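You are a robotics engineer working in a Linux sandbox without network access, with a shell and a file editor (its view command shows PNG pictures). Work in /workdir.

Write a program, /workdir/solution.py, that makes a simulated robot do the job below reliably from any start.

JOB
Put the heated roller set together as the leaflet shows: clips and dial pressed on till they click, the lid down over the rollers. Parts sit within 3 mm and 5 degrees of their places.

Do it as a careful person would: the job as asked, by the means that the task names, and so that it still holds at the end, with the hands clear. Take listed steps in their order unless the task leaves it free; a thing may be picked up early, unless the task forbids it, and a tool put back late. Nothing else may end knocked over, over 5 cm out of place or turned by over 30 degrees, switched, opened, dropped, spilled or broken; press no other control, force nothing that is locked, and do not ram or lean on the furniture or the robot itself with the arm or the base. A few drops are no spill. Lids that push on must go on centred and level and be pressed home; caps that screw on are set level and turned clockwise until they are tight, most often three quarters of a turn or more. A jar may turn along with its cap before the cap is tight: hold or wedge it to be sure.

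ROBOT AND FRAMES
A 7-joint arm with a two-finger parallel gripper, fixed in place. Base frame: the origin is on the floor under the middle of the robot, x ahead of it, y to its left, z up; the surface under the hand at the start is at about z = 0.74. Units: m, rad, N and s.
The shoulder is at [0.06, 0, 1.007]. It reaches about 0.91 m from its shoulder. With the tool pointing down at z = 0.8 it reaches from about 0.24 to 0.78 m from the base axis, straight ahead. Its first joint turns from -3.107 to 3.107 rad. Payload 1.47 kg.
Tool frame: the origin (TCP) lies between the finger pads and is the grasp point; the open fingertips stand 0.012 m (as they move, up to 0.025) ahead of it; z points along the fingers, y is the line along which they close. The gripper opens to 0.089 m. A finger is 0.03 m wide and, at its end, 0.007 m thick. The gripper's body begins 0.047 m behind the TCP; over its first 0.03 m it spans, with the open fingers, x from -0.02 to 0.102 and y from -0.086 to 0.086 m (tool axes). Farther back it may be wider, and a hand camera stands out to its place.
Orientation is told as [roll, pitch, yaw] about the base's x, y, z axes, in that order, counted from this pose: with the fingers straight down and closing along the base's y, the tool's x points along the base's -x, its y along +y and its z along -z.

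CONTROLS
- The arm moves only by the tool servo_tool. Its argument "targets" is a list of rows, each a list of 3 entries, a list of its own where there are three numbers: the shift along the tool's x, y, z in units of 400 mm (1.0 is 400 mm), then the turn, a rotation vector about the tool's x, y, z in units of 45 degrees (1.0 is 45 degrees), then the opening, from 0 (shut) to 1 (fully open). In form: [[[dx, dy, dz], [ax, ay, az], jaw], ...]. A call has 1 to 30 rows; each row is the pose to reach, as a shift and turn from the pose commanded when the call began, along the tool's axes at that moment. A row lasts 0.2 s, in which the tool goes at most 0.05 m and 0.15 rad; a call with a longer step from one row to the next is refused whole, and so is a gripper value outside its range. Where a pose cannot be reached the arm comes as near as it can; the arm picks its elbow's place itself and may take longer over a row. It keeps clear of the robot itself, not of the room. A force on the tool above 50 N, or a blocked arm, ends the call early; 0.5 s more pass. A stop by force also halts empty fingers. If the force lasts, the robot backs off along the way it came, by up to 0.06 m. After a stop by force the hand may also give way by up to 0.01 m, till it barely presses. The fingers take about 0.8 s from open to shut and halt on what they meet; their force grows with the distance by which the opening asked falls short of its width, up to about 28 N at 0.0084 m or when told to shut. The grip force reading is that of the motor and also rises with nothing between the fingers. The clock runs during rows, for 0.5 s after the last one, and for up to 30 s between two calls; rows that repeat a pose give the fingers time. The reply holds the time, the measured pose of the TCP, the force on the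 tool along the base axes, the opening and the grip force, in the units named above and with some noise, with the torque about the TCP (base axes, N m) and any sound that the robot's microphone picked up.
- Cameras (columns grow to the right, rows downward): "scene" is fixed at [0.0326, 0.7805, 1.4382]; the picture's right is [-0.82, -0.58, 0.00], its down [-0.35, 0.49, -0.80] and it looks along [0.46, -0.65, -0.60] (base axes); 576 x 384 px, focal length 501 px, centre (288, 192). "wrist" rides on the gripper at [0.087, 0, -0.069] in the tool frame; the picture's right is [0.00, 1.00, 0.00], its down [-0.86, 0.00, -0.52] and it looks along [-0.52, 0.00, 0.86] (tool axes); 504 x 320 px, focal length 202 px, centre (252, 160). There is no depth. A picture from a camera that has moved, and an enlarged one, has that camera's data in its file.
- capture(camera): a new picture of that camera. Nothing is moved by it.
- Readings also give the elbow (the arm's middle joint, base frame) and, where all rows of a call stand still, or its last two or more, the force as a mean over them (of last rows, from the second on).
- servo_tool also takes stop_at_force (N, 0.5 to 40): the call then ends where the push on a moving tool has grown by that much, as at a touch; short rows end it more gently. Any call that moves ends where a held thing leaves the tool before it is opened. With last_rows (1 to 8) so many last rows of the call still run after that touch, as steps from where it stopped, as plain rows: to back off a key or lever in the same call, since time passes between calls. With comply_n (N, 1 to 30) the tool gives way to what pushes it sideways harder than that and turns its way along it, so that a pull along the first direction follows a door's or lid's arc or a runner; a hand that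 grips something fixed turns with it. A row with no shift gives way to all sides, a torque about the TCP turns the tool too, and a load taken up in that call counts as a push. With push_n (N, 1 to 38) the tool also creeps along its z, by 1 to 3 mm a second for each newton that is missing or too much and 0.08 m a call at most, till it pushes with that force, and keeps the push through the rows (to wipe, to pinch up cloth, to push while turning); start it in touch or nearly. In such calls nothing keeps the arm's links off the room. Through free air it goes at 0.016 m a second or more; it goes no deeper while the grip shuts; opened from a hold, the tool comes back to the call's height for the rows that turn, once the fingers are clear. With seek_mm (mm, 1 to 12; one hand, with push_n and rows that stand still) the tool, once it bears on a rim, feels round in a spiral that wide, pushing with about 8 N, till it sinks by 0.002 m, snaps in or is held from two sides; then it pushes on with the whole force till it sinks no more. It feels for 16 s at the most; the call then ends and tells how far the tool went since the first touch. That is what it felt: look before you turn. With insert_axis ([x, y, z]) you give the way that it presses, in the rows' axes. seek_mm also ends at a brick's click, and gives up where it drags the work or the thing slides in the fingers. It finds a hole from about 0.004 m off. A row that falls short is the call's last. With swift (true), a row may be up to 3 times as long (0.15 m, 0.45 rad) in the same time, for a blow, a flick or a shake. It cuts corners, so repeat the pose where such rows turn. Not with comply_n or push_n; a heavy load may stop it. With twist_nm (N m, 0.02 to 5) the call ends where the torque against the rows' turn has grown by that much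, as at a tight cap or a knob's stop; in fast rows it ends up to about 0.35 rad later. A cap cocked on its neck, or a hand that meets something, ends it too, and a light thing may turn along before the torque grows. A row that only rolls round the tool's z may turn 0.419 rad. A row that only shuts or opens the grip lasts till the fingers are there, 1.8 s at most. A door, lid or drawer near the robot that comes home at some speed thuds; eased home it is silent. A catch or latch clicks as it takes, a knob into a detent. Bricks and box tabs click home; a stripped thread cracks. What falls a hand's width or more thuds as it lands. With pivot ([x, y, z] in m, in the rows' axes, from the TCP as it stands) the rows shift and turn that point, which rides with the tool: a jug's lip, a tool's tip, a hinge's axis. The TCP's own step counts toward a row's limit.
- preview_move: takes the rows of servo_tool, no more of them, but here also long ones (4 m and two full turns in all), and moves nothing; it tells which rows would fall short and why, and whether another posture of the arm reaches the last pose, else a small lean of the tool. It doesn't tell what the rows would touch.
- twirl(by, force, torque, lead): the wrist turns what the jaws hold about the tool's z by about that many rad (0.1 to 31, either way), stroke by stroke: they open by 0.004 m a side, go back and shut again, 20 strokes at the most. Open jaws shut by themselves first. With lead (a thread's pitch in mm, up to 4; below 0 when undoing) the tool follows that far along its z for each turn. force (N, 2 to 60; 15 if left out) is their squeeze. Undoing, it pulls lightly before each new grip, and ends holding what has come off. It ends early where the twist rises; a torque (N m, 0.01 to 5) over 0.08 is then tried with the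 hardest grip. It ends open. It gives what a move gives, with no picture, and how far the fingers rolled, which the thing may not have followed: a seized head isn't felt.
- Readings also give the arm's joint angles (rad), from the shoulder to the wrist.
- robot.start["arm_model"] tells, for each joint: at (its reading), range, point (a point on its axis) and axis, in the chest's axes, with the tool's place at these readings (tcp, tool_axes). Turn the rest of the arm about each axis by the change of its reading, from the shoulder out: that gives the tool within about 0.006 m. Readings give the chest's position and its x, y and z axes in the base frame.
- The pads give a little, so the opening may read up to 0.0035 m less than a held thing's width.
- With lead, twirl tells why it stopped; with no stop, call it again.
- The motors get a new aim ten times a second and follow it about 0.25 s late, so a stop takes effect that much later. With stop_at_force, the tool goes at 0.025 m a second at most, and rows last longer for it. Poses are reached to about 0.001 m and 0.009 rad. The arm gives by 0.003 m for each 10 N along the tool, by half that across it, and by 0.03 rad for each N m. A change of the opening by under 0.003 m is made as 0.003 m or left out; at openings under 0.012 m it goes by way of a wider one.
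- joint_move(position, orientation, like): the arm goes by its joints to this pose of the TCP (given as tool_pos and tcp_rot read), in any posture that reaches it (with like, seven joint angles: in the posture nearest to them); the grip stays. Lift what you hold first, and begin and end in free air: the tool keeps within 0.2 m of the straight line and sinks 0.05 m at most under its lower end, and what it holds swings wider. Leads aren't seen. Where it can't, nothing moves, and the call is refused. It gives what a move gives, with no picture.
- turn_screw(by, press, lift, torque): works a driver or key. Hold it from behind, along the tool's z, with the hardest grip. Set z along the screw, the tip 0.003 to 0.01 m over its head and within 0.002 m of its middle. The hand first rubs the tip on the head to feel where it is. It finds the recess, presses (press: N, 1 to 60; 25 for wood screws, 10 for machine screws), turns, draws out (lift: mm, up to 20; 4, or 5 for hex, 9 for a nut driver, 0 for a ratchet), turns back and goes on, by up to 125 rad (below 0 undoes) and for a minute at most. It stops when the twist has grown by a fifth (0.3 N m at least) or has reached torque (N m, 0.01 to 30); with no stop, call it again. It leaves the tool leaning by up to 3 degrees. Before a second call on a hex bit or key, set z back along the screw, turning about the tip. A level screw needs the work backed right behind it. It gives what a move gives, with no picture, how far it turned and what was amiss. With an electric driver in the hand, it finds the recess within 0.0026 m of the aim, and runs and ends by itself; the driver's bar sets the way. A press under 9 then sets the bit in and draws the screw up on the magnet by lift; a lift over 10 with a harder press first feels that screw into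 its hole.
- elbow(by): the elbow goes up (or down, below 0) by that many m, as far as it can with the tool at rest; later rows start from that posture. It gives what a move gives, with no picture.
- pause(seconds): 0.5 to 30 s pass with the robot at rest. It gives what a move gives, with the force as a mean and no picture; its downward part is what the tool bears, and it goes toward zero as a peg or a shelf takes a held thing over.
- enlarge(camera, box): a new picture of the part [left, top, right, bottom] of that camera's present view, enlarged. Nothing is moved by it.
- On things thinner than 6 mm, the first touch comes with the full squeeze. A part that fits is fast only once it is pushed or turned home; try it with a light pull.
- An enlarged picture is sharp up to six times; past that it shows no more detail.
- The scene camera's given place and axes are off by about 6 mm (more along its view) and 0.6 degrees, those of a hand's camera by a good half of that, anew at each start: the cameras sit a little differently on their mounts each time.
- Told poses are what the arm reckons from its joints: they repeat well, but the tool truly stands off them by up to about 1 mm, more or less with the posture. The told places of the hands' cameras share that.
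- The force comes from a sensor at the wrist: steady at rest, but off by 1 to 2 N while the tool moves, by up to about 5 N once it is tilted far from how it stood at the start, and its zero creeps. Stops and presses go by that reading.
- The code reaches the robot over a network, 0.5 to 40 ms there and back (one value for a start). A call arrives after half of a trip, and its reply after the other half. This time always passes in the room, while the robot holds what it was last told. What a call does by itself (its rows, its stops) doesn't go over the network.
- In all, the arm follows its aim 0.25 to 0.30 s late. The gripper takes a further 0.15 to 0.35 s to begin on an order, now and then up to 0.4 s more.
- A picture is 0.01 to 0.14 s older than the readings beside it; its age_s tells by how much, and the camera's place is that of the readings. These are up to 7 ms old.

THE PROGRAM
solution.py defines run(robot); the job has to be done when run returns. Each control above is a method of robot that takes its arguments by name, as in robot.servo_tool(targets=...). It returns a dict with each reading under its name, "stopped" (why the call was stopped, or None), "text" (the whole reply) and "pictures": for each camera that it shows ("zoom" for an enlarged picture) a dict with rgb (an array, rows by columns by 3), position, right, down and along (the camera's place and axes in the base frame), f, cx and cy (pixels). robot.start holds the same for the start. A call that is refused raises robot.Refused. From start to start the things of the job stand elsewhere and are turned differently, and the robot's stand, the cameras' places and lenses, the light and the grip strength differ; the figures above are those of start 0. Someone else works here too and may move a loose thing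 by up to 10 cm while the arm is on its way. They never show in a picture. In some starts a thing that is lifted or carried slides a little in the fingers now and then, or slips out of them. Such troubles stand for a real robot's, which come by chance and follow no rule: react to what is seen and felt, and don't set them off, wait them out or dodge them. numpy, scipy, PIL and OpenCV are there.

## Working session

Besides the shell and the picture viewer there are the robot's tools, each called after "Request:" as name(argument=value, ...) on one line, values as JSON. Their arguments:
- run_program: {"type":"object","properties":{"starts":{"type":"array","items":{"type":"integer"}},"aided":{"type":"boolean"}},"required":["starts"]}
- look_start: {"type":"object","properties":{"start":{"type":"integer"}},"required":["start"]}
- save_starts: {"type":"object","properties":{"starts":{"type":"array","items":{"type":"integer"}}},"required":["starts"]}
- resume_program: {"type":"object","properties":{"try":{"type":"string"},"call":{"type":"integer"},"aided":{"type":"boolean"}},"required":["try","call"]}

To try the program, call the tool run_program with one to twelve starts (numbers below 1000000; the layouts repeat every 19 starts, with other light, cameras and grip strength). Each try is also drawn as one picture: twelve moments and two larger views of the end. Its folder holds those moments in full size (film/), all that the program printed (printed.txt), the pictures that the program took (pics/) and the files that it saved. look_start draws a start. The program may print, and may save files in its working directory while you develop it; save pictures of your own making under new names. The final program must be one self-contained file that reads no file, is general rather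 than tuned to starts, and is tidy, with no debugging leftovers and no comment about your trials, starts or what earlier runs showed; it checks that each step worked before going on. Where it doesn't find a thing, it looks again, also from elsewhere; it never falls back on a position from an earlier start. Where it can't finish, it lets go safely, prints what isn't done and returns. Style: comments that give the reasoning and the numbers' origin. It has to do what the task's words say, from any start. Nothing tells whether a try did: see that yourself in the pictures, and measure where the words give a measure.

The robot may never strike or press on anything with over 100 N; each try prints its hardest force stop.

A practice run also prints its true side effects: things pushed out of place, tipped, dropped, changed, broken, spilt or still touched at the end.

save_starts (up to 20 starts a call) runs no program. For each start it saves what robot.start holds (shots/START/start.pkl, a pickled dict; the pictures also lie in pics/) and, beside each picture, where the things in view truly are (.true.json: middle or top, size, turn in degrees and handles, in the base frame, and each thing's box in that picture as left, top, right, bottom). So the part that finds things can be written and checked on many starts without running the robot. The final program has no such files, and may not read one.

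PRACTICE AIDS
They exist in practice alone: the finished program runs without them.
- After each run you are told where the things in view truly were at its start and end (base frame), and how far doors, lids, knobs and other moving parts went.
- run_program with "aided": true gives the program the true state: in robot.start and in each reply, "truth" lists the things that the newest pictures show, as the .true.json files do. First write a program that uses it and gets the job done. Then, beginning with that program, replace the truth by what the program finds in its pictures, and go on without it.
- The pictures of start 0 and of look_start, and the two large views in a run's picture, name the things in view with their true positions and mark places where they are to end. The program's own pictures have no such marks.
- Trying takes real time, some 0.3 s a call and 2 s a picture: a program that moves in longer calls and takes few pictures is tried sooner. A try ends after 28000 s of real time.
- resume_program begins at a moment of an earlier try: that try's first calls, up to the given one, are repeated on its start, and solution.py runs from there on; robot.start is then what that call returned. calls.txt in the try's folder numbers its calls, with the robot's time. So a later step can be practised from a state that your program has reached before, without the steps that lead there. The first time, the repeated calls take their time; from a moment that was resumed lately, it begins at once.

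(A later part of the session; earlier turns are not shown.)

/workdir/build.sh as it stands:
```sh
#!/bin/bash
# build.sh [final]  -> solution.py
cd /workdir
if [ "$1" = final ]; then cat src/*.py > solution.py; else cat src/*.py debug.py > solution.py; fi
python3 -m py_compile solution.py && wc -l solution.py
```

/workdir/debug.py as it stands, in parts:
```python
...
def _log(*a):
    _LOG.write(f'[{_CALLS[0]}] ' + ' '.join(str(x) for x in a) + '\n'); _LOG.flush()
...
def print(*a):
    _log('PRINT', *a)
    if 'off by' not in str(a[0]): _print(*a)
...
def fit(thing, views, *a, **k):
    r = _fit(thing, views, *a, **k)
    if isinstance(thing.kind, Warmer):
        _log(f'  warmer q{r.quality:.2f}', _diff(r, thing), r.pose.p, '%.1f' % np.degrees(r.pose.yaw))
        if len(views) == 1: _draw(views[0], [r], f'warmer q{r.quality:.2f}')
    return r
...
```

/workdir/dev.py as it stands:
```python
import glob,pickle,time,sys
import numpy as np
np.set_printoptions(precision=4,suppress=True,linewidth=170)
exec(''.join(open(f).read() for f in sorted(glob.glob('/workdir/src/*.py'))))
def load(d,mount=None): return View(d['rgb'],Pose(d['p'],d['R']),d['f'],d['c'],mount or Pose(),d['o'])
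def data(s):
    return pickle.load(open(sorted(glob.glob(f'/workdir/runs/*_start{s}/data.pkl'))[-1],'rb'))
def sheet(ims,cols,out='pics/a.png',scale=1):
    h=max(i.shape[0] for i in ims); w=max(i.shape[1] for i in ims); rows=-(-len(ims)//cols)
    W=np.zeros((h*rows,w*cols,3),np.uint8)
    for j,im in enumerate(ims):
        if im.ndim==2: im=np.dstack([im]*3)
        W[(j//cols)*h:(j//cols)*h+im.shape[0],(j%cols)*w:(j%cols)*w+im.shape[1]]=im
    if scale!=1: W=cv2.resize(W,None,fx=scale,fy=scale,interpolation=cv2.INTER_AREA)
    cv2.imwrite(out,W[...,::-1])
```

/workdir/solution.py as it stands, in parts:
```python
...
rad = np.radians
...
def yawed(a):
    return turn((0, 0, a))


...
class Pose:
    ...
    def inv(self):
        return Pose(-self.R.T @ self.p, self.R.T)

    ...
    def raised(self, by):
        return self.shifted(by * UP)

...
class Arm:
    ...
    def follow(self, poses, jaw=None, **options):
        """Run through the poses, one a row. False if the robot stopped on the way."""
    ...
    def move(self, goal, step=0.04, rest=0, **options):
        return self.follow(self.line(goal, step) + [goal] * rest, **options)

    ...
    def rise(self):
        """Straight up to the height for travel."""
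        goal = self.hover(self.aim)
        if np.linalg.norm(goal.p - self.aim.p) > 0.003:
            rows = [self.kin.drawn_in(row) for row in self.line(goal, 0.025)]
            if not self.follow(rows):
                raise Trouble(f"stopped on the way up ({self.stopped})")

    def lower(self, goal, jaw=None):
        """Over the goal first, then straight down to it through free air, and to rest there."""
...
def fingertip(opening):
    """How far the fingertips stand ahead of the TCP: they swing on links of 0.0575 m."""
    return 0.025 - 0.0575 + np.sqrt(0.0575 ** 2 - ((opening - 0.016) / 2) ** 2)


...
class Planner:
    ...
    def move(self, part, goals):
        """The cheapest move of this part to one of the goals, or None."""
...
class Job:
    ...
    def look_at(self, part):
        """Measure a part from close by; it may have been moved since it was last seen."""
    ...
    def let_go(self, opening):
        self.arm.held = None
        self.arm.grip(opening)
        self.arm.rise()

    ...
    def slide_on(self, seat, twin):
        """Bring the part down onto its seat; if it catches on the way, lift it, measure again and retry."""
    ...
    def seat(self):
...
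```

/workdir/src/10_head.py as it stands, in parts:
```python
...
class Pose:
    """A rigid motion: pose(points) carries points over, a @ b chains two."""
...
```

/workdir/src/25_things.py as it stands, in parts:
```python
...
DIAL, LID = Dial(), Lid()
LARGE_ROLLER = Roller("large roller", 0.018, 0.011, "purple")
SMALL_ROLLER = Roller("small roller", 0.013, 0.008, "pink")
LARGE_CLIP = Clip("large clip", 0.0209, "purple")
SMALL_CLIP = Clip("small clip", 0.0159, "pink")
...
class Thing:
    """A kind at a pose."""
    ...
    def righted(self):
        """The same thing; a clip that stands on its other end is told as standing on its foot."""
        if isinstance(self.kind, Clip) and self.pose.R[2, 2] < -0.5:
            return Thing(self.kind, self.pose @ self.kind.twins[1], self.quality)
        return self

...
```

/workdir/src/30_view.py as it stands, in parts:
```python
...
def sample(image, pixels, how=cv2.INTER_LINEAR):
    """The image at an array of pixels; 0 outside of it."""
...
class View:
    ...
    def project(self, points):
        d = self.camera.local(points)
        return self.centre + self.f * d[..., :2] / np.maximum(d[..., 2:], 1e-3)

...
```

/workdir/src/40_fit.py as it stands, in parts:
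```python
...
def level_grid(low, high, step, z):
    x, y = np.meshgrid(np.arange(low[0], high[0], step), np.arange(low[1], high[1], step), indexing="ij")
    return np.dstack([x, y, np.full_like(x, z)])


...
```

```bash
cd /workdir; sed -n '8,$p' runs/013_start1/log.txt | cut -c1-150
```

```text
[109]   look dial q0.96 [ 0.1  1.1 -1. ]mm [-0.6  0.3 -1. ]deg [ 0.6728 -0.3099  0.7567]
[112]   feel 6 free=True off [ 1.1 -0.4 -0.3] F [-0.3  0.   0. ] o0.0405 click=False
[117]   JOINT_MOVE
[120]   hand dial q0.94 [ 0.3 -0.6 -0.2]mm [ 0.4  0.3 -0.2]deg [ 0.5337 -0.1412  0.8752]
[122]   warmer q0.78 [0.4 0.7 0.2]mm [ 0.   0.  -0.1]deg [ 0.6273 -0.0554  0.7401] -90.1
[126]   feel 8 free=False off [0.6 0.  4.7] F [-0.4 -0.2  1.1] o0.0258 click=False
[127]   feel 28 free=True off [ 0.4 -0.4  9.8] F [-5.9  0.6 18. ] o0.0258 click=False
[133]   feel 30 free=False off [ 0.3 -0.4 16.9] F [-0.4  0.9  2. ] o0.0000 click=True
[136]   look dial q0.93 [ 0.1 -0.6  0.3]mm [ 0.2  0.5 -0. ]deg [ 0.5333 -0.1408  0.7884]
[136] PRINT dial: off by [0.5 0.  0.3] mm, [-0.5  0.2 -0. ] deg, click True
[136] MOVE large roller [0.4148 0.0729 0.7707] cost 0.0 m0.004 L1 tw-3 w0.036 -> seat [0.6615 0.0226 0.7861] up1 L0 tw-2 0s
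[139]   look large roller q0.91 [ 0.9  1.4 -0.2]mm [-0.   0.1 -4.6]deg [0.4157 0.0743 0.7705]
[142]   feel 6 free=True off [ 0.5  0.1 -0.4] F [0.5 0.2 0. ] o0.0500 click=True
[147]   hand large roller q0.98 [ 0.1 -0.3 -1.2]mm [ 0.2 -0.5  4. ]deg [0.6623 0.0228 0.8903]
[149]   warmer q1.00 [ 0.5 -0.5 -0.5]mm [-0.  -0.   0.1]deg [ 0.6278 -0.0559  0.7396] -90.0
[152]   feel 8 free=True off [0.2 0.5 3.6] F [-3.2 -0.3  6. ] o0.0357 click=False
[157]   look large roller q0.95 [0.3 0.4 0. ]mm [-0.1  0.5 -3.8]deg [0.6622 0.0225 0.8156]
[157] PRINT large roller: off by [-0.4  0.   0. ] mm, [-0.5 -0.1 -3.8] deg, click False
[157] MOVE large roller [0.5283 0.3249 0.7779] cost 0.0 m0.004 L1 tw-5 w0.036 -> seat [ 0.6618 -0.1339  0.7856] up1 L0 tw-2 0s
[160]   look large roller q0.89 [ 0.1  1.  -0.6]mm [ 0.3  0.1 -0.1]deg [0.5283 0.3259 0.7773]
[164]   feel 6 free=True off [-0.2  0.3  0.2] F [-0.1  0.1  0.1] o0.0496 click=False
[169]   hand large roller q0.91 [ 0.1 -0.   0.1]mm [ 0.2 -0.3 -0.4]deg [ 0.6601 -0.1348  0.8917]
[171]   warmer q0.77 [-0.2  0.3  0.4]mm [0.  0.  0.1]deg [ 0.6276 -0.0556  0.74  ] -89.9
[174]   feel 8 free=True off [ 0.1 -0.   3.4] F [-3.1  0.6  5.5] o0.0360 click=False
[179]   look large roller q0.94 [-0.   0.  -0.9]mm [0.1 0.5 1.5]deg [ 0.6617 -0.1335  0.8151]
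[179] PRINT large roller: off by [-0.1 -0.3 -0.9] mm, [-0.5  0.1  1.5] deg, click False
[179] MOVE large roller [0.5847 0.2434 0.7788] cost 0.0 m0.004 L1 tw7 w0.036 -> seat [ 0.6616 -0.0556  0.786 ] up1 L0 tw5 0s
[182]   look large roller q0.90 [ 0.9  0.7 -0.8]mm [-0.6 -0.2 -3.1]deg [0.5856 0.2441 0.7781]
[185]   feel 6 free=True off [-0.3 -0.1 -1. ] F [ 0.5  0.2 -0.1] o0.0500 click=False
[190]   hand large roller q0.98 [-0.4  0.1 -1.1]mm [ 0.5 -0.3  0.3]deg [ 0.6616 -0.0556  0.8913]
[192]   warmer q0.69 [ 0.6 -0.   0.1]mm [-0.  0.  0.]deg [ 0.6283 -0.0557  0.7401] -89.9
[195]   feel 8 free=True off [-0.4  0.3  2.9] F [-2.8  0.6  4.6] o0.0360 click=False
[199]   look large roller q0.94 [-0.5  0.2 -1. ]mm [-0.1  0.4  0.1]deg [ 0.6618 -0.0554  0.8151]
[199] PRINT large roller: off by [-0.1 -0.7 -1. ] mm, [-0.4 -0.1  0.1] deg, click False
[199] MOVE small roller [0.5621 0.1715 0.7791] cost 0.0 m0.004 L1 tw1 w0.026 -> seat [ 0.5944 -0.1427  0.7861] up1 L0 tw0 0s
[202]   look small roller q0.91 [ 0.6  0.6 -0.9]mm [-0.2 -0.4 -3.3]deg [0.5626 0.1722 0.7782]
[205]   feel 6 free=True off [ 0.3 -0.2 -0.3] F [ 0.1 -0.3 -0.1] o0.0401 click=False
[210]   hand small roller q0.98 [ 0.   0.4 -7.6]mm [ 0.2 -0.2 -3.1]deg [ 0.5943 -0.1425  0.8831]
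[212]   warmer q0.71 [-0.4  0.4 -0.1]mm [0. 0. 0.]deg [ 0.6279 -0.0553  0.74  ] -89.9
[215]   feel 8 free=False off [ 0.1 -0.1  4.2] F [0.  0.3 0.4] o0.0255 click=False
[219]   look small roller q0.93 [-0.6 -0.4 -0.3]mm [-0.   0.5  0.3]deg [ 0.5935 -0.1427  0.8157]
[219] PRINT small roller: off by [ 0.4 -0.9 -0.3] mm, [-0.5 -0.   0.3] deg, click False
[219] MOVE small roller [0.5817 0.3185 0.7779] cost 0.0 m0.004 L1 tw-0 w0.026 -> seat [ 0.5939 -0.0264  0.786 ] up1 L0 tw3 0s
[223]   look small roller q0.94 [ 0.7  0.4 -0.4]mm [-0.6 -0.5  0.1]deg [0.5824 0.3188 0.7775]
[227]   feel 6 free=True off [-0.2  0.1 -0.1] F [ 0.2 -0.2  0.1] o0.0401 click=False
[232]   hand small roller q0.98 [ 0.3  0.1 -0.1]mm [-0.1 -0.  -0.4]deg [ 0.5946 -0.0257  0.8933]
[234]   warmer q0.77 [ 0.6 -0.1  0.7]mm [ 0.   0.  -0.2]deg [ 0.6285 -0.0554  0.7407] -90.1
[237]   feel 8 free=False off [-0.4  0.3  2.9] F [-1.  -0.1 -0.1] o0.0258 click=False
[241]   look small roller q0.92 [ 0.  -0.3 -0.4]mm [-0.2  0.6 -2. ]deg [ 0.5946 -0.0267  0.8163]
[241] PRINT small roller: off by [ 0.4 -0.3 -0.4] mm, [-0.6 -0.2 -2. ] deg, click False
[241] MOVE small roller [0.4115 0.26   0.7703] cost 0.0 m0.004 L1 tw7 w0.026 -> seat [0.5946 0.0316 0.7867] up1 L0 tw-3 0s
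[244]   look small roller q0.92 [ 0.4  1.3 -0.4]mm [ 0.2 -0.3  0. ]deg [0.4118 0.2613 0.7699]
[247]   feel 6 free=True off [ 0.4 -0.1 -0.6] F [ 0.  -0.3 -0.3] o0.0394 click=False
[252]   hand small roller q0.98 [ 0.2  0.3 -0.5]mm [ 0.  -0.2 -0. ]deg [0.5952 0.0322 0.892 ]
[254]   warmer q0.84 [ 0.4  0.2 -0.1]mm [-0.   0.   0.2]deg [ 0.6289 -0.0552  0.7406] -89.9
[257]   feel 8 free=False off [-0.6 -0.1  3. ] F [-0.4 -0.3  0.2] o0.0255 click=False
[262]   look small roller q0.95 [-0.7 -0.6 -0.9]mm [-0.1  0.5  0.3]deg [0.5941 0.0312 0.8157]
[262] PRINT small roller: off by [ 0.7 -1.  -0.9] mm, [-0.5 -0.1  0.3] deg, click False
[262] MOVE small roller [0.7565 0.0412 0.7716] cost 0.1 m0.004 L10 tw4 w0.026 -> seat [ 0.595  -0.0842  0.7866] up1 L10 tw-6 0s
[265]   look small roller q0.98 [ 0.4  0.5 -0.9]mm [0.1 0.6 3.3]deg [0.7569 0.0417 0.7707]
[268]   feel 6 free=True off [ 0.5 -0.1 -0.5] F [-0.1  0.  -0.2] o0.0394 click=False
[273]   hand small roller q0.96 [-0.1 -0.2 -2. ]mm [-0.3 -0.  -0.1]deg [ 0.5955 -0.0853  0.8891]
[275]   warmer q0.75 [-0.7 -0.6 -0.3]mm [-0.   0.  -0.1]deg [ 0.6283 -0.0558  0.7404] -90.0
[278]   feel 8 free=False off [0.1 0.2 3.5] F [-0.4  0.3  0.1] o0.0258 click=False
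[282]   look small roller q0.97 [-0.3  0.3 -0.4]mm [-0.   0.5 -2.7]deg [ 0.594  -0.0846  0.816 ]
[282] PRINT small roller: off by [-0.3 -0.6 -0.4] mm, [-0.5 -0.  -2.7] deg, click False
[282] MOVE large clip [ 0.6096 -0.3504  0.7713] cost 0.0 m0.004 L0 tw64 w0.042 -> seat [0.6623 0.0222 0.7904] up1 L0 tw-2 0s
[285]   look large clip q0.85 [1.3 0.7 0.4]mm [-0.4  0.1 -1.8]deg [ 0.6108 -0.3498  0.7717]
[288]   feel 6 free=True off [-0.2 -0.3 -0.1] F [-0.2  0.2 -0.2] o0.0558 click=False
[293]   hand large clip q0.92 [ 0.2  0.1 -1. ]mm [ 0.1 -0.1 -0.7]deg [0.6619 0.0217 0.8873]
[295]   warmer q0.76 [ 0.1 -0.1 -0.5]mm [-0.   0.   0.2]deg [ 0.6284 -0.0559  0.7398] -89.8
[298]   feel 8 free=False off [ 0.4 -0.3  6.1] F [-0.3  0.1  0.4] o0.0415 click=False
[299]   feel 28 free=True off [ 2.3  0.  11.4] F [-5.7  0.4 17. ] o0.0415 click=True
[304]   look large clip q0.86 [ 0.6 -0.4  1.1]mm [-0.   0.5  3.2]deg [0.6627 0.0218 0.8129]
[304] PRINT large clip: off by [0.4 0.4 1.1] mm, [-0.5 -0.   3.2] deg, click True
[304] MOVE small clip [ 0.6808 -0.433   0.7586] cost 1.6 m0.004 L61 tw-41 w0.032 -> seat [0.5941 0.031  0.8338] up-1 L30 tw-3 4s
[307]   look small clip q0.86 [-0.1  0.2 -1. ]mm [0.8 0.2 0. ]deg [ 0.6807 -0.4328  0.7575]
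[310]   feel 6 free=True off [0.3 0.2 0.1] F [-0.1  0.2  0. ] o0.0459 click=True
[315]   hand small clip q0.89 [-0.9 -0.  -0.9]mm [0.1 3.9 0.5]deg [0.5939 0.0313 0.8868]
[317]   warmer q0.90 [ 0.3 -0.2  0.2]mm [ 0.  -0.  -0.4]deg [ 0.6287 -0.0561  0.7401] -90.2
[320]   feel 8 free=False off [ 0.2 -0.3  5.4] F [-0.5 -0.1  1.3] o0.0316 click=False
[321]   feel 28 free=True off [1.6 0.1 8.9] F [-1.7 -0.2 15.6] o0.0316 click=True
[326]   look small clip q0.83 [1.9 0.2 1.2]mm [ 0.1 -0.4  0.8]deg [0.5968 0.0312 0.8132]
[326] PRINT small clip: off by [-0.2  2.1  1.2] mm, [0.4 0.1 0.8] deg, click True
[326] MOVE small clip [ 0.6775 -0.2498  0.759 ] cost 1.7 m0.004 L50 tw34 w0.032 -> table [ 0.42   -0.1     0.7848] up-1 L40 tw-42 4s
[329]   look small clip q0.74 [ 1.3  0.5 -0.1]mm [ 0.  -0.1  0.2]deg [ 0.6788 -0.2493  0.7589]
[332]   feel 6 free=True off [-0.2 -0.2  0.1] F [ 0.1 -0.3 -0.4] o0.0459 click=True
[337]   hand small clip q0.90 [-0.2  0.4 -0.3]mm [0.2 0.2 1. ]deg [ 0.4195 -0.0995  0.8863]
[341]   feel 3 free=False off [-0.8 -0.2  5. ] F [-0.6 -0.4  0.4] o0.0316 click=True
[343] MOVE small clip [ 0.42   -0.1     0.7628] cost 0.0 m0.004 L0 tw-44 w0.032 -> seat [ 0.5948 -0.027   0.7901] up1 L0 tw3 0s
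[346]   look small clip q0.76 [ 0.1 -1.7  1.2]mm [ 0.2  0.3 -1.2]deg [ 0.4201 -0.1017  0.764 ]
[349]   feel 6 free=True off [-0.3 -0.1  0. ] F [-0.2 -0.3 -0.3] o0.0456 click=True
[354]   hand small clip q0.82 [ 0.8 -0.2 -0.4]mm [-0.1  0.5 -0.7]deg [ 0.5959 -0.0275  0.8869]
[356]   warmer q0.75 [-0.3  0.4  0. ]mm [-0.  0.  0.]deg [ 0.6284 -0.0557  0.7401] -90.1
[359]   feel 8 free=False off [ 0.1 -0.   5.5] F [0.3 0.5 0.5] o0.0316 click=False
[360]   feel 28 free=True off [ 2.7 -0.4 11. ] F [-2.7  0.7 16.5] o0.0316 click=False
[366]   feel 30 free=False off [ 1.2 -0.1 18.2] F [-0.5  0.4  4.2] o0.0258 click=False
[370]   feel 30 free=False off [ 0.9 -0.3 16.7] F [ 0.  -0.1 -0.9] o0.0357 click=False
[374]   feel 30 free=False off [ 1.7  0.6 18.3] F [0.5 0.3 1. ] o0.0265 click=False
[377]   look small clip q0.86 [ 1.2 -0.   1.3]mm [-0.2  0.6 -5.2]deg [ 0.5956 -0.0266  0.8134]
[377] PRINT small clip: off by [0.1 1.  1.3] mm, [-0.6 -0.2 -5.2] deg, click False
[377] MOVE large clip [ 0.5391 -0.4006  0.7623] cost 1.8 m0.004 L52 tw-55 w0.042 -> table [ 0.388  -0.216   0.7408] up1 L40 tw33 3s
[380]   look large clip q0.84 [-0.2  0.6 -0.4]mm [ 1.3 -0.1 -0.3]deg [ 0.5389 -0.3999  0.7619]
[383]   feel 6 free=True off [-0.2  0.  -0.3] F [0.  0.2 0.2] o0.0561 click=False
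[388]   hand large clip q0.94 [ 0.5  0.2 -0. ]mm [ 0.1  0.3 -0. ]deg [ 0.3893 -0.216   0.8886]
[391]   feel 3 free=False off [0.3 0.1 4.9] F [-0.6  0.1  1.5] o0.0415 click=False
[393] MOVE large clip [ 0.388  -0.216   0.7628] cost 0.0 m0.004 L0 tw33 w0.042 -> seat [ 0.6624 -0.0558  0.7901] up1 L0 tw5 0s
[396]   look large clip q0.86 [ 0.6 -0.6  0.8]mm [-0.   0.4  0.5]deg [ 0.3886 -0.2166  0.7637]
[399]   feel 6 free=True off [-0.2  0.9  0.1] F [-0.2 -0.2 -0.3] o0.0558 click=False
[404]   hand large clip q0.94 [ 0.8 -0.  -1.1]mm [ 0.1  0.1 -0.1]deg [ 0.6627 -0.0547  0.8855]
[406]   warmer q0.76 [ 0.1 -0.3 -0.3]mm [0.  0.  0.1]deg [ 0.6285 -0.0561  0.7398] -90.0
[409]   feel 8 free=False off [ 0.6 -0.2  6.1] F [-0.1  0.   1.1] o0.0415 click=False
[410]   feel 28 free=True off [ 2.3  0.6 10.5] F [-3.5  0.8 15.1] o0.0415 click=True
[415]   look large clip q0.84 [0.  0.  1.2]mm [-0.1  0.6 -2.5]deg [ 0.6625 -0.056   0.813 ]
[415] PRINT large clip: off by [-0.  -0.2  1.2] mm, [-0.6 -0.1 -2.5] deg, click True
[415] MOVE large clip [ 0.5496 -0.4512  0.7622] cost 1.8 m0.004 L52 tw-57 w0.042 -> table [ 0.388  -0.216   0.7848] up-1 L40 tw33 3s
[419]   look large clip q0.84 [ 0.1  0.8 -0.8]mm [ 1.4 -0.2 -1. ]deg [ 0.5497 -0.4504  0.7614]
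[422]   feel 6 free=True off [ 0.4 -0.   0.4] F [0.3 0.2 0.1] o0.0558 click=True
[427]   hand large clip q0.91 [ 0.7  0.  -1. ]mm [ 0.   0.2 -0.2]deg [ 0.389  -0.2165  0.8885]
[430]   feel 3 free=False off [-0.1 -0.4  4.7] F [-0.1 -0.1  1.4] o0.0415 click=True
[432] MOVE large clip [ 0.388  -0.216   0.7628] cost 0.0 m0.004 L0 tw33 w0.042 -> seat [ 0.6625 -0.1341  0.7898] up1 L0 tw13 0s
[435]   look large clip q0.88 [-0.1 -0.8  1. ]mm [-0.1  0.4  1.4]deg [ 0.3879 -0.2168  0.7638]
[438]   feel 6 free=True off [-0.2 -0.1 -0.1] F [ 0.3 -0.7  0.1] o0.0558 click=True
[443]   hand large clip q0.94 [ 0.5 -0.  -1. ]mm [ 0.   0.3 -0.6]deg [ 0.6626 -0.1335  0.8863]
[445]   warmer q0.76 [-0.7  0.3  0.1]mm [0.  0.  0.1]deg [ 0.6278 -0.0558  0.74  ] -89.9
[448]   feel 8 free=True off [1.1 0.  4.5] F [-2.2  0.3  6.1] o0.0415 click=False
[449]   feel 28 free=True off [ 3.2 -0.2 11.9] F [-2.6  0.4 14.9] o0.0415 click=False
[455]   feel 30 free=False off [ 0.6 -0.1 15.8] F [ 0.2 -0.3 -0.6] o0.0469 click=False
[459]   feel 30 free=True off [ 2.4 -0.2 16.4] F [-8.1  2.  22.2] o0.0432 click=False
[460]   STOPPED stopped in row 3: the held thing left the tool; the commanded pose is now the measured one [0.0, -0.5, -0.4]
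[464]   feel 30 free=True off [ 2.1 -0.3 14.1] F [-6.9  0.9 20.1] o0.0507 click=False
[465]   STOPPED stopped in row 3: the held thing left the tool; the commanded pose is now the measured one [-0.1, -0.6, -0.1]
[468]   look large clip q0.89 [1.  0.4 0.7]mm [ 0.1  0.6 -1.8]deg [ 0.663  -0.1333  0.8127]
[468] PRINT large clip: off by [-0.5  0.8  0.7] mm, [-0.6  0.1 -1.8] deg, click False
[468] MOVE small clip [ 0.4677 -0.3004  0.7521] cost 2.2 m0.004 L60 tw107 w0.032 -> seat [ 0.5939 -0.0849  0.834 ] up-1 L30 tw8 2s
[471]   look small clip q0.80 [ 0.7  0.3 -0.5]mm [ 0.1 -0.1  0.1]deg [ 0.4684 -0.3001  0.7515]
[474]   feel 6 free=True off [-0.4 -0.1 -0.4] F [-0.8 -0.7  0.2] o0.0459 click=False
[479]   hand small clip q0.82 [ 0.2  0.2 -0.7]mm [ 0.3 -0.   0.1]deg [ 0.5945 -0.0857  0.8876]
[481]   warmer q0.75 [ 0.6 -0.  -0. ]mm [ 0.   0.  -0.1]deg [ 0.6284 -0.0558  0.74  ] -90.0
[484]   feel 8 free=False off [0.5 0.3 5.4] F [-0.1 -0.4  1.7] o0.0316 click=False
[485]   feel 28 free=True off [2.  0.5 8.7] F [-0.3  0.5 15.1] o0.0316 click=True
[490]   look small clip q0.86 [0.7 0.4 0.5]mm [-0.2  0.8 -3.4]deg [ 0.5951 -0.0844  0.8125]
[490] PRINT small clip: off by [-0.3  0.3  0.5] mm, [-0.8 -0.2 -3.4] deg, click True
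[490] MOVE small clip [ 0.63   -0.2611  0.7592] cost 2.4 m0.004 L1 tw-35 w0.032 -> table [ 0.3809 -0.209   0.7508] up0 L0 tw3 7s
[493]   look small clip q0.91 [ 0.6  0.4 -0.3]mm [0.5 0.6 0.2]deg [ 0.6306 -0.2607  0.7589]
[497]   feel 6 free=True off [-0.5  0.2 -0.2] F [-0.1 -0.4  0.1] o0.0459 click=True
[502]   hand small clip q0.91 [ 0.6 -0.1 -0.4]mm [0.1 0.  0.2]deg [ 0.4003 -0.2207  0.8757]
[505]   feel 3 free=False off [ 0.5 -0.8  6.2] F [-0.1 -0.3  0.7] o0.0316 click=True
[507] MOVE small clip [ 0.4    -0.22    0.7508] cost 1.7 m0.004 L50 tw3 w0.032 -> table [ 0.42   -0.1     0.7848] up-1 L40 tw-42 1s
[507] PRINT Looking again: no posture reaches the pose.
[545]   warmer q0.60 [-0.6  0.2 -1.2]mm [-0.  0. -2.]deg [ 0.6274 -0.0558  0.7396] -90.0
[545] STOCK missing [] loose 2 table 0.7408 mount [-0.0008 -0.0002 -0.0023] minq 0.67
[545] MOVE small clip [ 0.3987 -0.2206  0.7507] cost 1.7 m0.004 L50 tw3 w0.032 -> table [ 0.42   -0.1     0.7848] up-1 L40 tw-42 2s
[545] PRINT Looking again: no posture reaches the pose.
[548]   JOINT_MOVE
[585]   warmer q0.55 [-0.5 -0.1 -1. ]mm [-0.  0. -2.]deg [ 0.6275 -0.0561  0.7398] -90.0
[585] STOCK missing [] loose 2 table 0.7408 mount [-0.0008 -0.0002 -0.0023] minq 0.63
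[585] MOVE small clip [ 0.3988 -0.2209  0.7515] cost 1.7 m0.004 L50 tw3 w0.032 -> table [ 0.42   -0.1     0.7848] up-1 L40 tw-42 1s
[585] PRINT Looking again: no posture reaches the pose.
[588]   JOINT_MOVE
[626]   warmer q0.56 [-0.7 -0.2 -1. ]mm [-0.  0. -2.]deg [ 0.6273 -0.0562  0.7398] -90.0
[626] STOCK missing [] loose 2 table 0.7408 mount [-0.0008 -0.0002 -0.0023] minq 0.58
[626] MOVE small clip [ 0.3989 -0.2209  0.7518] cost 1.7 m0.004 L50 tw3 w0.032 -> table [ 0.42   -0.1     0.7848] up-1 L40 tw-41 1s
[626] PRINT Looking again: no posture reaches the pose.
[626] PRINT not done
[626] real 1074 cpu 97
```

View /workdir/runs/013_start1/film.png

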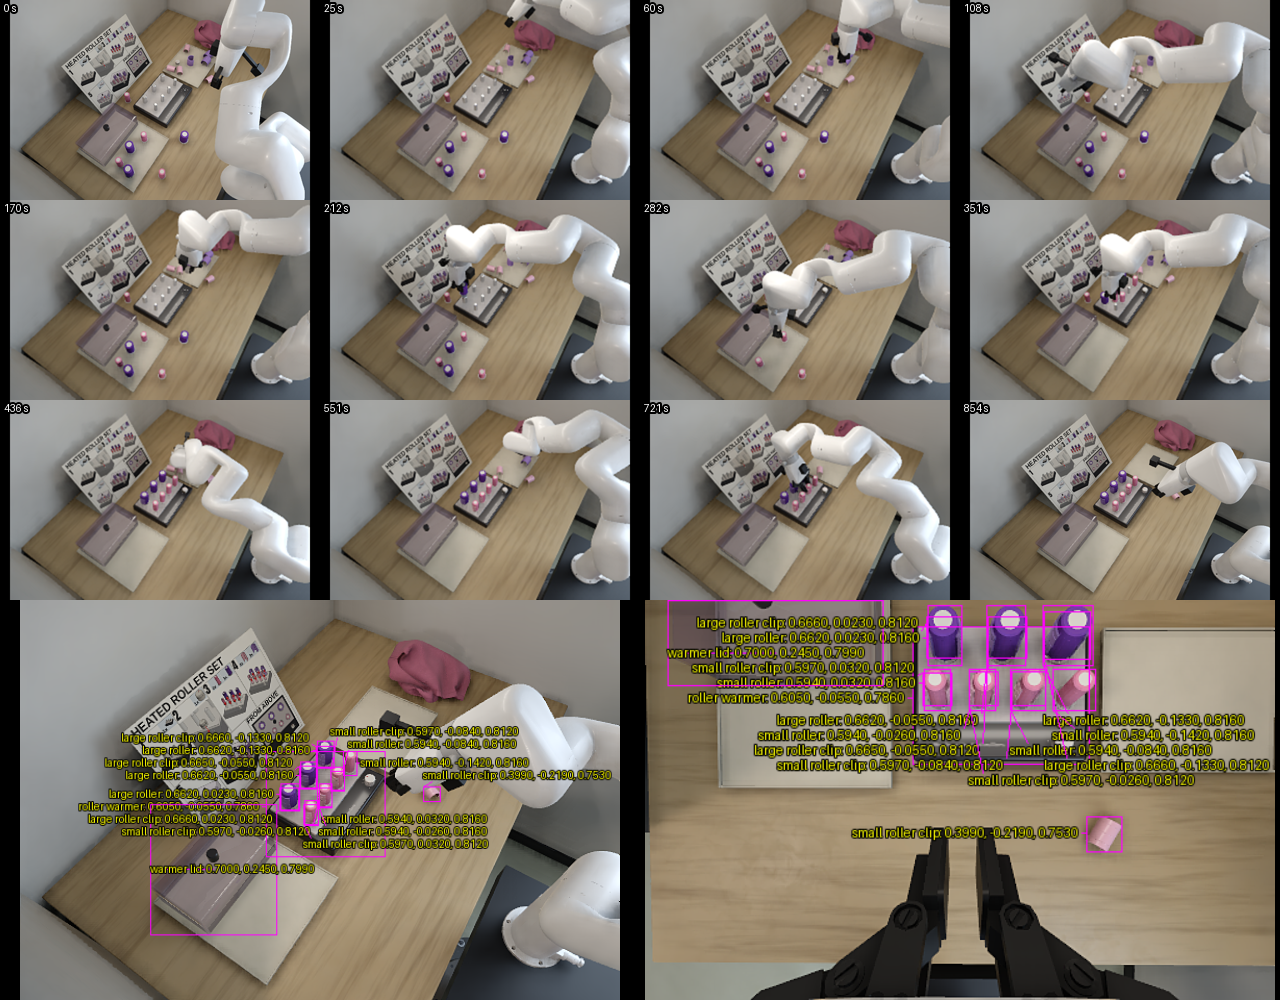

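```bash
cd /workdir; python3 - <<'E'
import pickle,cv2,numpy as np
ims=[]
for n in (285,307,329,346,380,396,419,435,471):
    d=pickle.load(open(f'runs/013_start1/r{n:04d}.pkl','rb')); im=d['view']['rgb'][:,60:-60].copy()
    cv2.putText(im,str(n),(3,14),0,0.5,(255,255,0),1); ims.append(im)
W=np.vstack([np.hstack(ims[i:i+3]) for i in (0,3,6)])
cv2.imwrite('pics/a.png',cv2.resize(W,None,fx=1.3,fy=1.3,interpolation=cv2.INTER_CUBIC)[...,::-1])
E
```

```text
(no output)
```

View /workdir/pics/a.png

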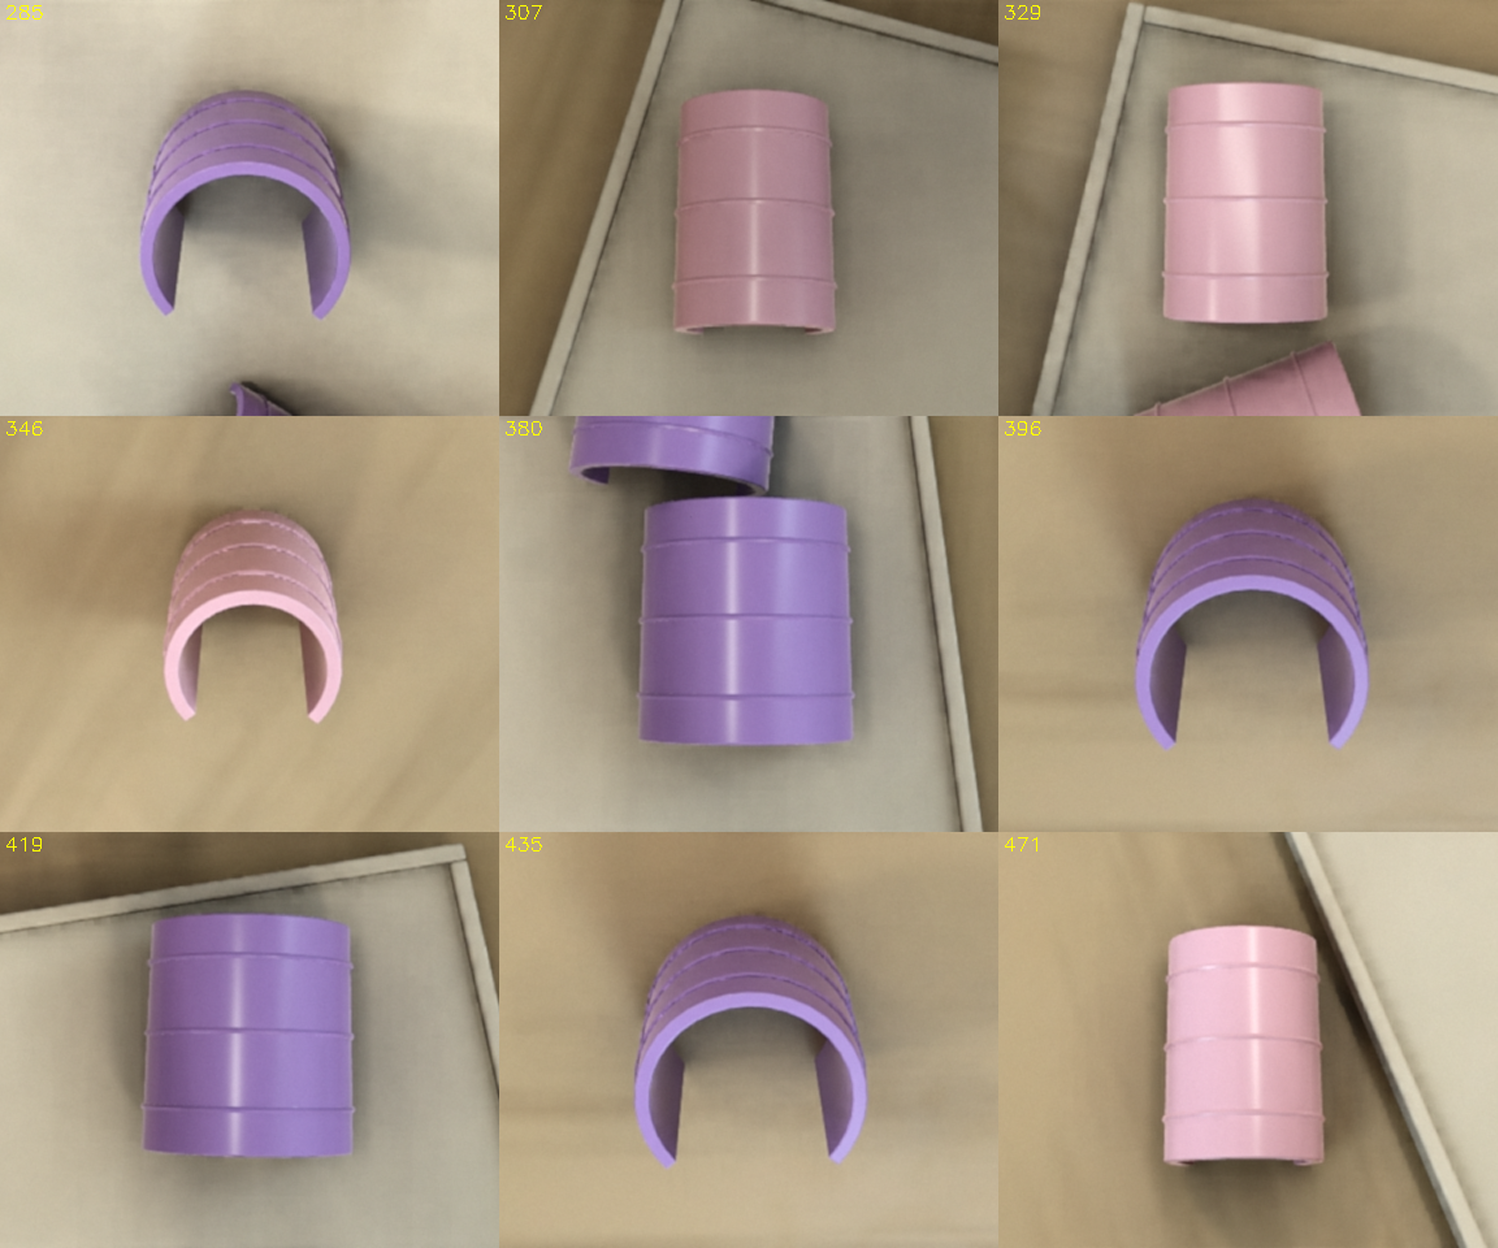

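```bash
cd /workdir; cat > t_x.py <<'E'
from dev import *
ims=[]
K={k.name:k for k in (DIAL,LID,LARGE_ROLLER,SMALL_ROLLER,LARGE_CLIP,SMALL_CLIP)}
for n in (404,443,396,435):
    d=pickle.load(open(f'runs/013_start1/r{n:04d}.pkl','rb')); v=load(d['view'],Pose(*d['mount']))
    t=fit(Thing(K[d['kind']],Pose(*d['guess'])),[v],(0.004,0.004,0.002,0.03,0.03,0.15),(0.002,0.0015,0.001,0.0006)).righted()
    g=level_grid((-0.025,-0.018),(0.025,0.025),0.00008,0.044)
    ims.append(np.clip(sample(v.rgb.astype(np.float32),v.project(t.pose(g)),cv2.INTER_CUBIC),0,255).astype(np.uint8).transpose(1,0,2)[::-1])
sheet(ims,2)
for n in (380,419,307,329,471):
    d=pickle.load(open(f'runs/013_start1/r{n:04d}.pkl','rb')); v=load(d['view'],Pose(*d['mount']))
    k=K[d['kind']];t=fit(Thing(k,Pose(*d['guess'])),[v],(0.004,0.004,0.002,0.03,0.03,0.15),(0.002,0.0015,0.001,0.0006))
    z=np.arange(-0.002,0.046,0.0001); a=np.linspace(-0.5,0.5,21)
    P=np.array([[(k.radius*np.sin(b),k.radius*np.cos(b),zz) for b in a] for zz in z])
    pr=sample(v.smooth.mean(-1),v.project(t.pose(P))).mean(1); e=np.abs(np.gradient(pr))
    print(n,[round(1000*z[i],1) for i in range(1,len(z)-1) if e[i]>e[i-1] and e[i]>=e[i+1] and e[i]>1.2])
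E
timeout 100 python3 t_x.py
```

```text
380 [np.float64(0.0), np.float64(7.3), np.float64(7.9), np.float64(21.3), np.float64(21.9), np.float64(35.4), np.float64(36.0), np.float64(43.9)]
419 [np.float64(0.1), np.float64(8.1), np.float64(8.6), np.float64(22.0), np.float64(22.7), np.float64(36.1), np.float64(36.8), np.float64(43.9)]
307 [np.float64(-1.5), np.float64(0.0), np.float64(8.2), np.float64(8.8), np.float64(22.2), np.float64(22.8), np.float64(36.2), np.float64(36.9), np.float64(43.9)]
329 [np.float64(-1.2), np.float64(0.1), np.float64(8.0), np.float64(8.7), np.float64(22.1), np.float64(22.8), np.float64(36.1), np.float64(36.7), np.float64(44.0)]
471 [np.float64(0.0), np.float64(7.5), np.float64(8.7), np.float64(21.4), np.float64(22.5), np.float64(35.4), np.float64(36.6), np.float64(44.0)]
```

View /workdir/pics/a.png

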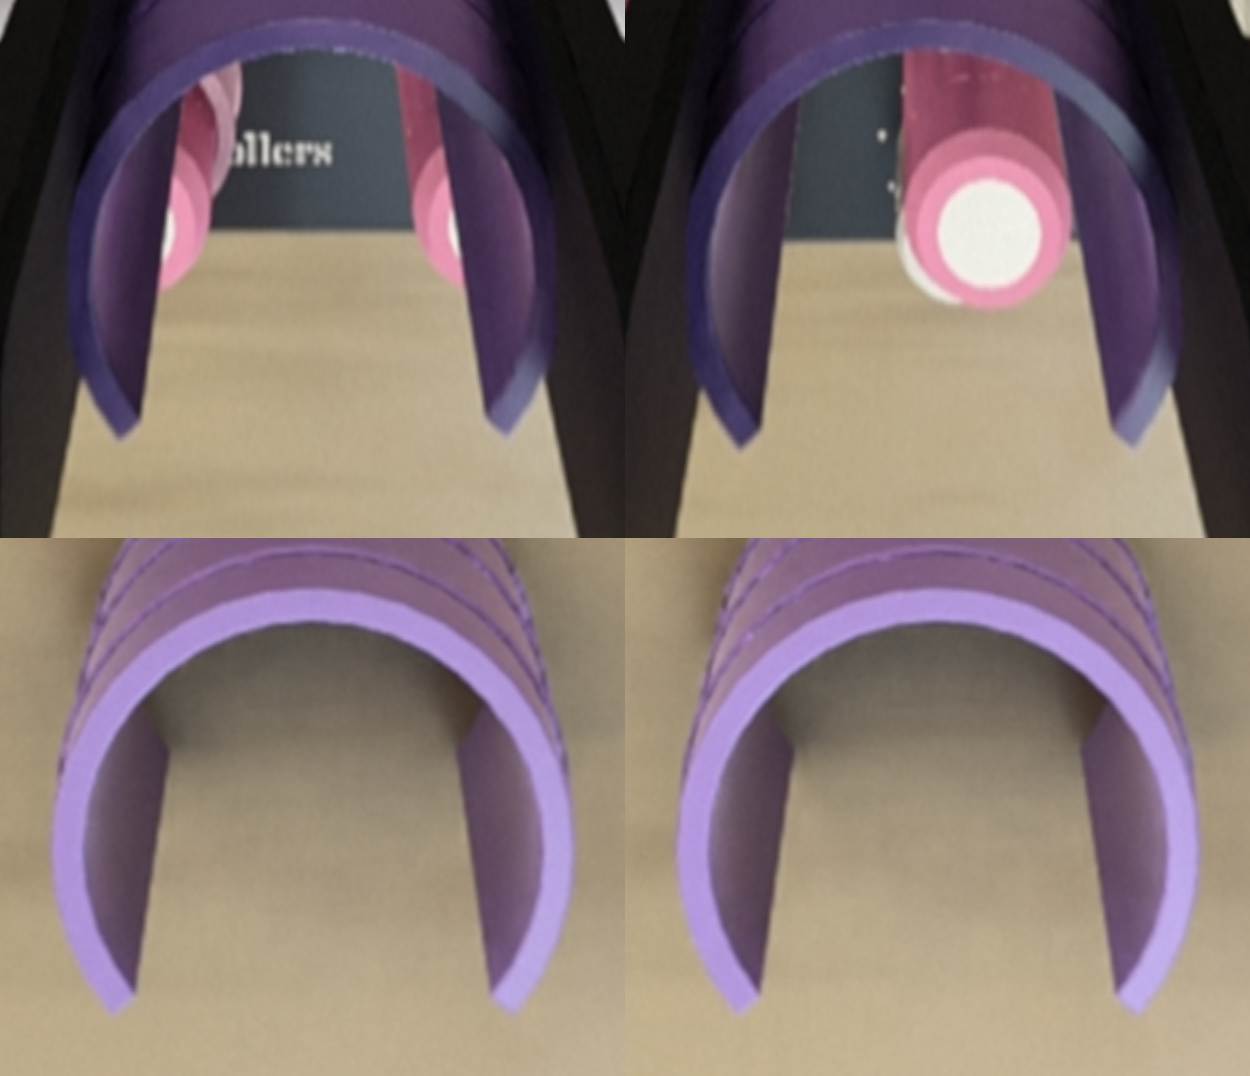

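```bash
cd /workdir
ls -ld --time-style=full-iso runs/010_start* | cut -c30-100; ls runs/013_start1/m0*.pkl | tr '\n' ' '; echo /workdir/runs/013_start1/m0282.pkl > resume.txt; sed -n 280,284p runs/013_start1/calls.txt
cat > exp3.py <<'E'

def _steps(arm, tool, depths, tag):
    for d in depths:
        arm.follow([tool.raised(-d / 1000)] * 2)
        _log(f'    {tag} cmd {-d} z {np.round((arm.pose.p - tool.p) * 1000, 1)} F {np.round(arm.force, 1)} o{arm.opening:.4f} g{_LAST[0]["grip_force"]} {_LAST[0].get("heard", "")}')
def _tr(job, seat):
    job.look_at(Thing(seat.kind, job.scene.warmer @ seat.pose))
    p = (job.scene.warmer @ seat.pose).p
    _log('    TRUTH', [(t.get('middle'), t.get('turn', t.get('turned'))) for t in _TRUTH if 'clip' in t['name'] and np.hypot(*(np.array(t['middle']) - p)[:2]) < 0.02])
_n = [0]
def _seat(self):
    arm, goal = self.arm, self.move.goal; seat = goal.seat; kind = seat.kind
    twin = (self.scene.warmer @ seat.pose).inv() @ goal.pose
    arm.clicked = False
    tool = self.slide_on(seat, twin)
    _n[0] += 1
    if _n[0] == 1:
        self.let_go(self.move.release); _tr(self, seat)
        opening = 2 * kind.radius - 0.0046
        top = (self.scene.warmer @ seat.pose)((0, 0, kind.height))
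        t = Pose(top - tool.R @ (0, 0, fingertip(opening)), tool.R)
        arm.lower(t.raised(0.02), jaw=opening)
        _steps(arm, t, [-12, -6, -3, -1, 1, 3, 5, 7, 9, 11, 13, 15, 17, 19], 'tips')
        arm.robot.capture(camera='wrist')
        arm.rise(); _tr(self, seat)
    else:
        _steps(arm, tool, [-2, 0, 2, 4, 6, 8, 10, 12, 14, 16, 18, 20, 0], 'hold')
        if arm.clicked:
            base = arm.pose
            for a in (3, 6, 10, 0):
                c = (self.scene.warmer @ seat.pose).p
                arm.move(Pose(c, yawed(rad(a))) @ Pose(-c) @ base, rest=2); _log('    turn', a, _LAST[0]['wrist_torque'], _LAST[0].get('heard', ''))
            _steps(arm, base, [-2, -4, -6, -9, 0], 'pull')
        self.let_go(self.move.release); _tr(self, seat)
    self.scene.filled.append(seat)
    if _n[0] == 3: raise RuntimeError('end')
Job.seat = _seat
E
./build.sh; cat exp3.py >> solution.py; python3 -c "
import json;print(json.load(open('shots/1/pics/000_scene.true.json'))[:1] if isinstance(json.load(open('shots/1/pics/000_scene.true.json')),list) else str(json.load(open('shots/1/pics/000_scene.true.json')))[:400])"
```

```text
 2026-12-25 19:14:05.972819379 +0000 runs/010_start29
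 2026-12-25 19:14:10.004819526 +0000 runs/010_start30
 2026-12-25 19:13:18.388817640 +0000 runs/010_start31
 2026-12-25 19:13:45.228818621 +0000 runs/010_start32
 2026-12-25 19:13:39.604818415 +0000 runs/010_start33
 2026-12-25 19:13:39.588818414 +0000 runs/010_start34
 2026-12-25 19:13:41.952818501 +0000 runs/010_start35
 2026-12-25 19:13:18.164817631 +0000 runs/010_start36
 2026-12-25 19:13:18.308817637 +0000 runs/010_start37
 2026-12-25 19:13:22.932817806 +0000 runs/010_start38
runs/013_start1/m0105.pkl runs/013_start1/m0136.pkl runs/013_start1/m0157.pkl runs/013_start1/m0179.pkl runs/013_start1/m0199.pkl runs/013_start1/m0219.pkl runs/013_start1/m0241.pkl runs/013_start1/m0262.pkl runs/013_start1/m0282.pkl runs/013_start1/m0304.pkl runs/013_start1/m0326.pkl runs/013_start1/m0343.pkl runs/013_start1/m0377.pkl runs/013_start1/m0393.pkl runs/013_start1/m0415.pkl runs/013_start1/m0432.pkl runs/013_start1/m0468.pkl runs/013_start1/m0490.pkl runs/013_start1/m0507.pkl runs/013_start1/m0545.pkl runs/013_start1/m0585.pkl runs/013_start1/m0626.pkl 280 387.1 s servo_tool
281 388.1 s pause
282 388.1 s enlarge
283 391.5 s servo_tool
284 392.5 s pause
1713 solution.py
{'time_s': 0.0, 'things': [{'name': 'roller warmer', 'centre': [0.605, -0.055, 0.786], 'size': [0.254, 0.195, 0.092], 'yaw': -90.0, 'tilt': 0, 'foot_top_z': [0.74, 0.832], 'box': [236, 140, 350, 246]}, {'name': 'large roller', 'centre': [0.528, 0.327, 0.778], 'size': [0.042, 0.042, 0.06], 'yaw': 175.0, 'tilt': 0, 'foot_top_z': [0.748, 0.808], 'box': [217, 315, 240, 342]}, {'name': 'large roller', 
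```

```bash
cd /workdir; sed -i "s/(t.get('middle'), t.get('turn', t.get('turned')))/(t['centre'], t['yaw'], t['tilt'])/; s/np.array(t\['middle'\])/np.array(t['centre'])/" exp3.py; ./build.sh; cat exp3.py >> solution.py
```

```text
1713 solution.py
```

Request:
resume_program(try="013_start1", call=282, aided=true)

```text
start 1: the program ran to its end; ended at 582 s after 135 calls; force stops 0; side effects: none; picture: runs/014_start1/film.png
truly, at the start (base frame, m): roller warmer middle [0.605, -0.055, 0.786], turned -90.0 degrees; large roller middle [0.528, 0.327, 0.778], turned 175.0 degrees; large roller middle [0.415, 0.075, 0.77], turned -124.0 degrees; large roller middle [0.585, 0.245, 0.778], turned -90.0 degrees; small roller middle [0.411, 0.262, 0.77], turned 171.0 degrees; small roller middle [0.562, 0.173, 0.778], turned -82.0 degrees; small roller middle [0.582, 0.32, 0.778], turned -90.0 degrees; small roller middle [0.757, 0.043, 0.77], turned -140.0 degrees; warmer lid middle [0.7, 0.245, 0.799], turned -90.0 degrees; large roller clip middle [0.54, -0.399, 0.765], turned 176.0 degrees; large roller clip middle [0.55, -0.45, 0.765], turned -10.0 degrees; large roller clip middle [0.613, -0.348, 0.77], turned -60.0 degrees; small roller clip middle [0.468, -0.299, 0.753], turned -21.0 degrees; small roller clip middle [0.678, -0.249, 0.761], turned 101.0 degrees; small roller clip middle [0.681, -0.433, 0.761], turned -165.0 degrees; small roller clip middle [0.631, -0.26, 0.761], turned -149.0 degrees
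truly, at the end (base frame, m): roller warmer middle [0.604, -0.055, 0.786], turned -90.0 degrees; large roller middle [0.662, -0.133, 0.816], turned 132.0 degrees; large roller middle [0.66, 0.023, 0.816], turned -140.0 degrees; large roller middle [0.661, -0.055, 0.816], turned -119.0 degrees; small roller middle [0.592, 0.032, 0.816], turned 132.0 degrees; small roller middle [0.593, -0.142, 0.816], turned -114.0 degrees; small roller middle [0.592, -0.026, 0.816], turned -121.0 degrees; small roller middle [0.593, -0.084, 0.816], turned -166.0 degrees; warmer lid middle [0.7, 0.245, 0.799], turned -90.0 degrees; large roller clip middle [0.54, -0.399, 0.765], turned 176.0 degrees; large roller clip middle [0.55, -0.45, 0.765], turned -10.0 degrees; large roller clip middle [0.664, 0.022, 0.812], turned -99.0 degrees; small roller clip middle [0.468, -0.299, 0.753], turned -21.0 degrees; small roller clip middle [0.595, -0.026, 0.812], turned 92.0 degrees; small roller clip middle [0.595, 0.032, 0.812], turned -86.0 degrees; small roller clip middle [0.631, -0.26, 0.761], turned -149.0 degrees
Traceback (most recent call last):
  File "solution.py", line 1711, in run
    try: _run(Spy())
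         ~~~~^^^^^^^
  File "solution.py", line 1619, in run
    job.work()
    ~~~~~~~~^^
  File "solution.py", line 1610, in work
    self.seat()
    ~~~~~~~~~^^
  File "solution.py", line 1749, in _seat
    if _n[0] == 3: raise RuntimeError('end')
                   ^^^^^^^^^^^^^^^^^^^^^^^^^
RuntimeError: end
```

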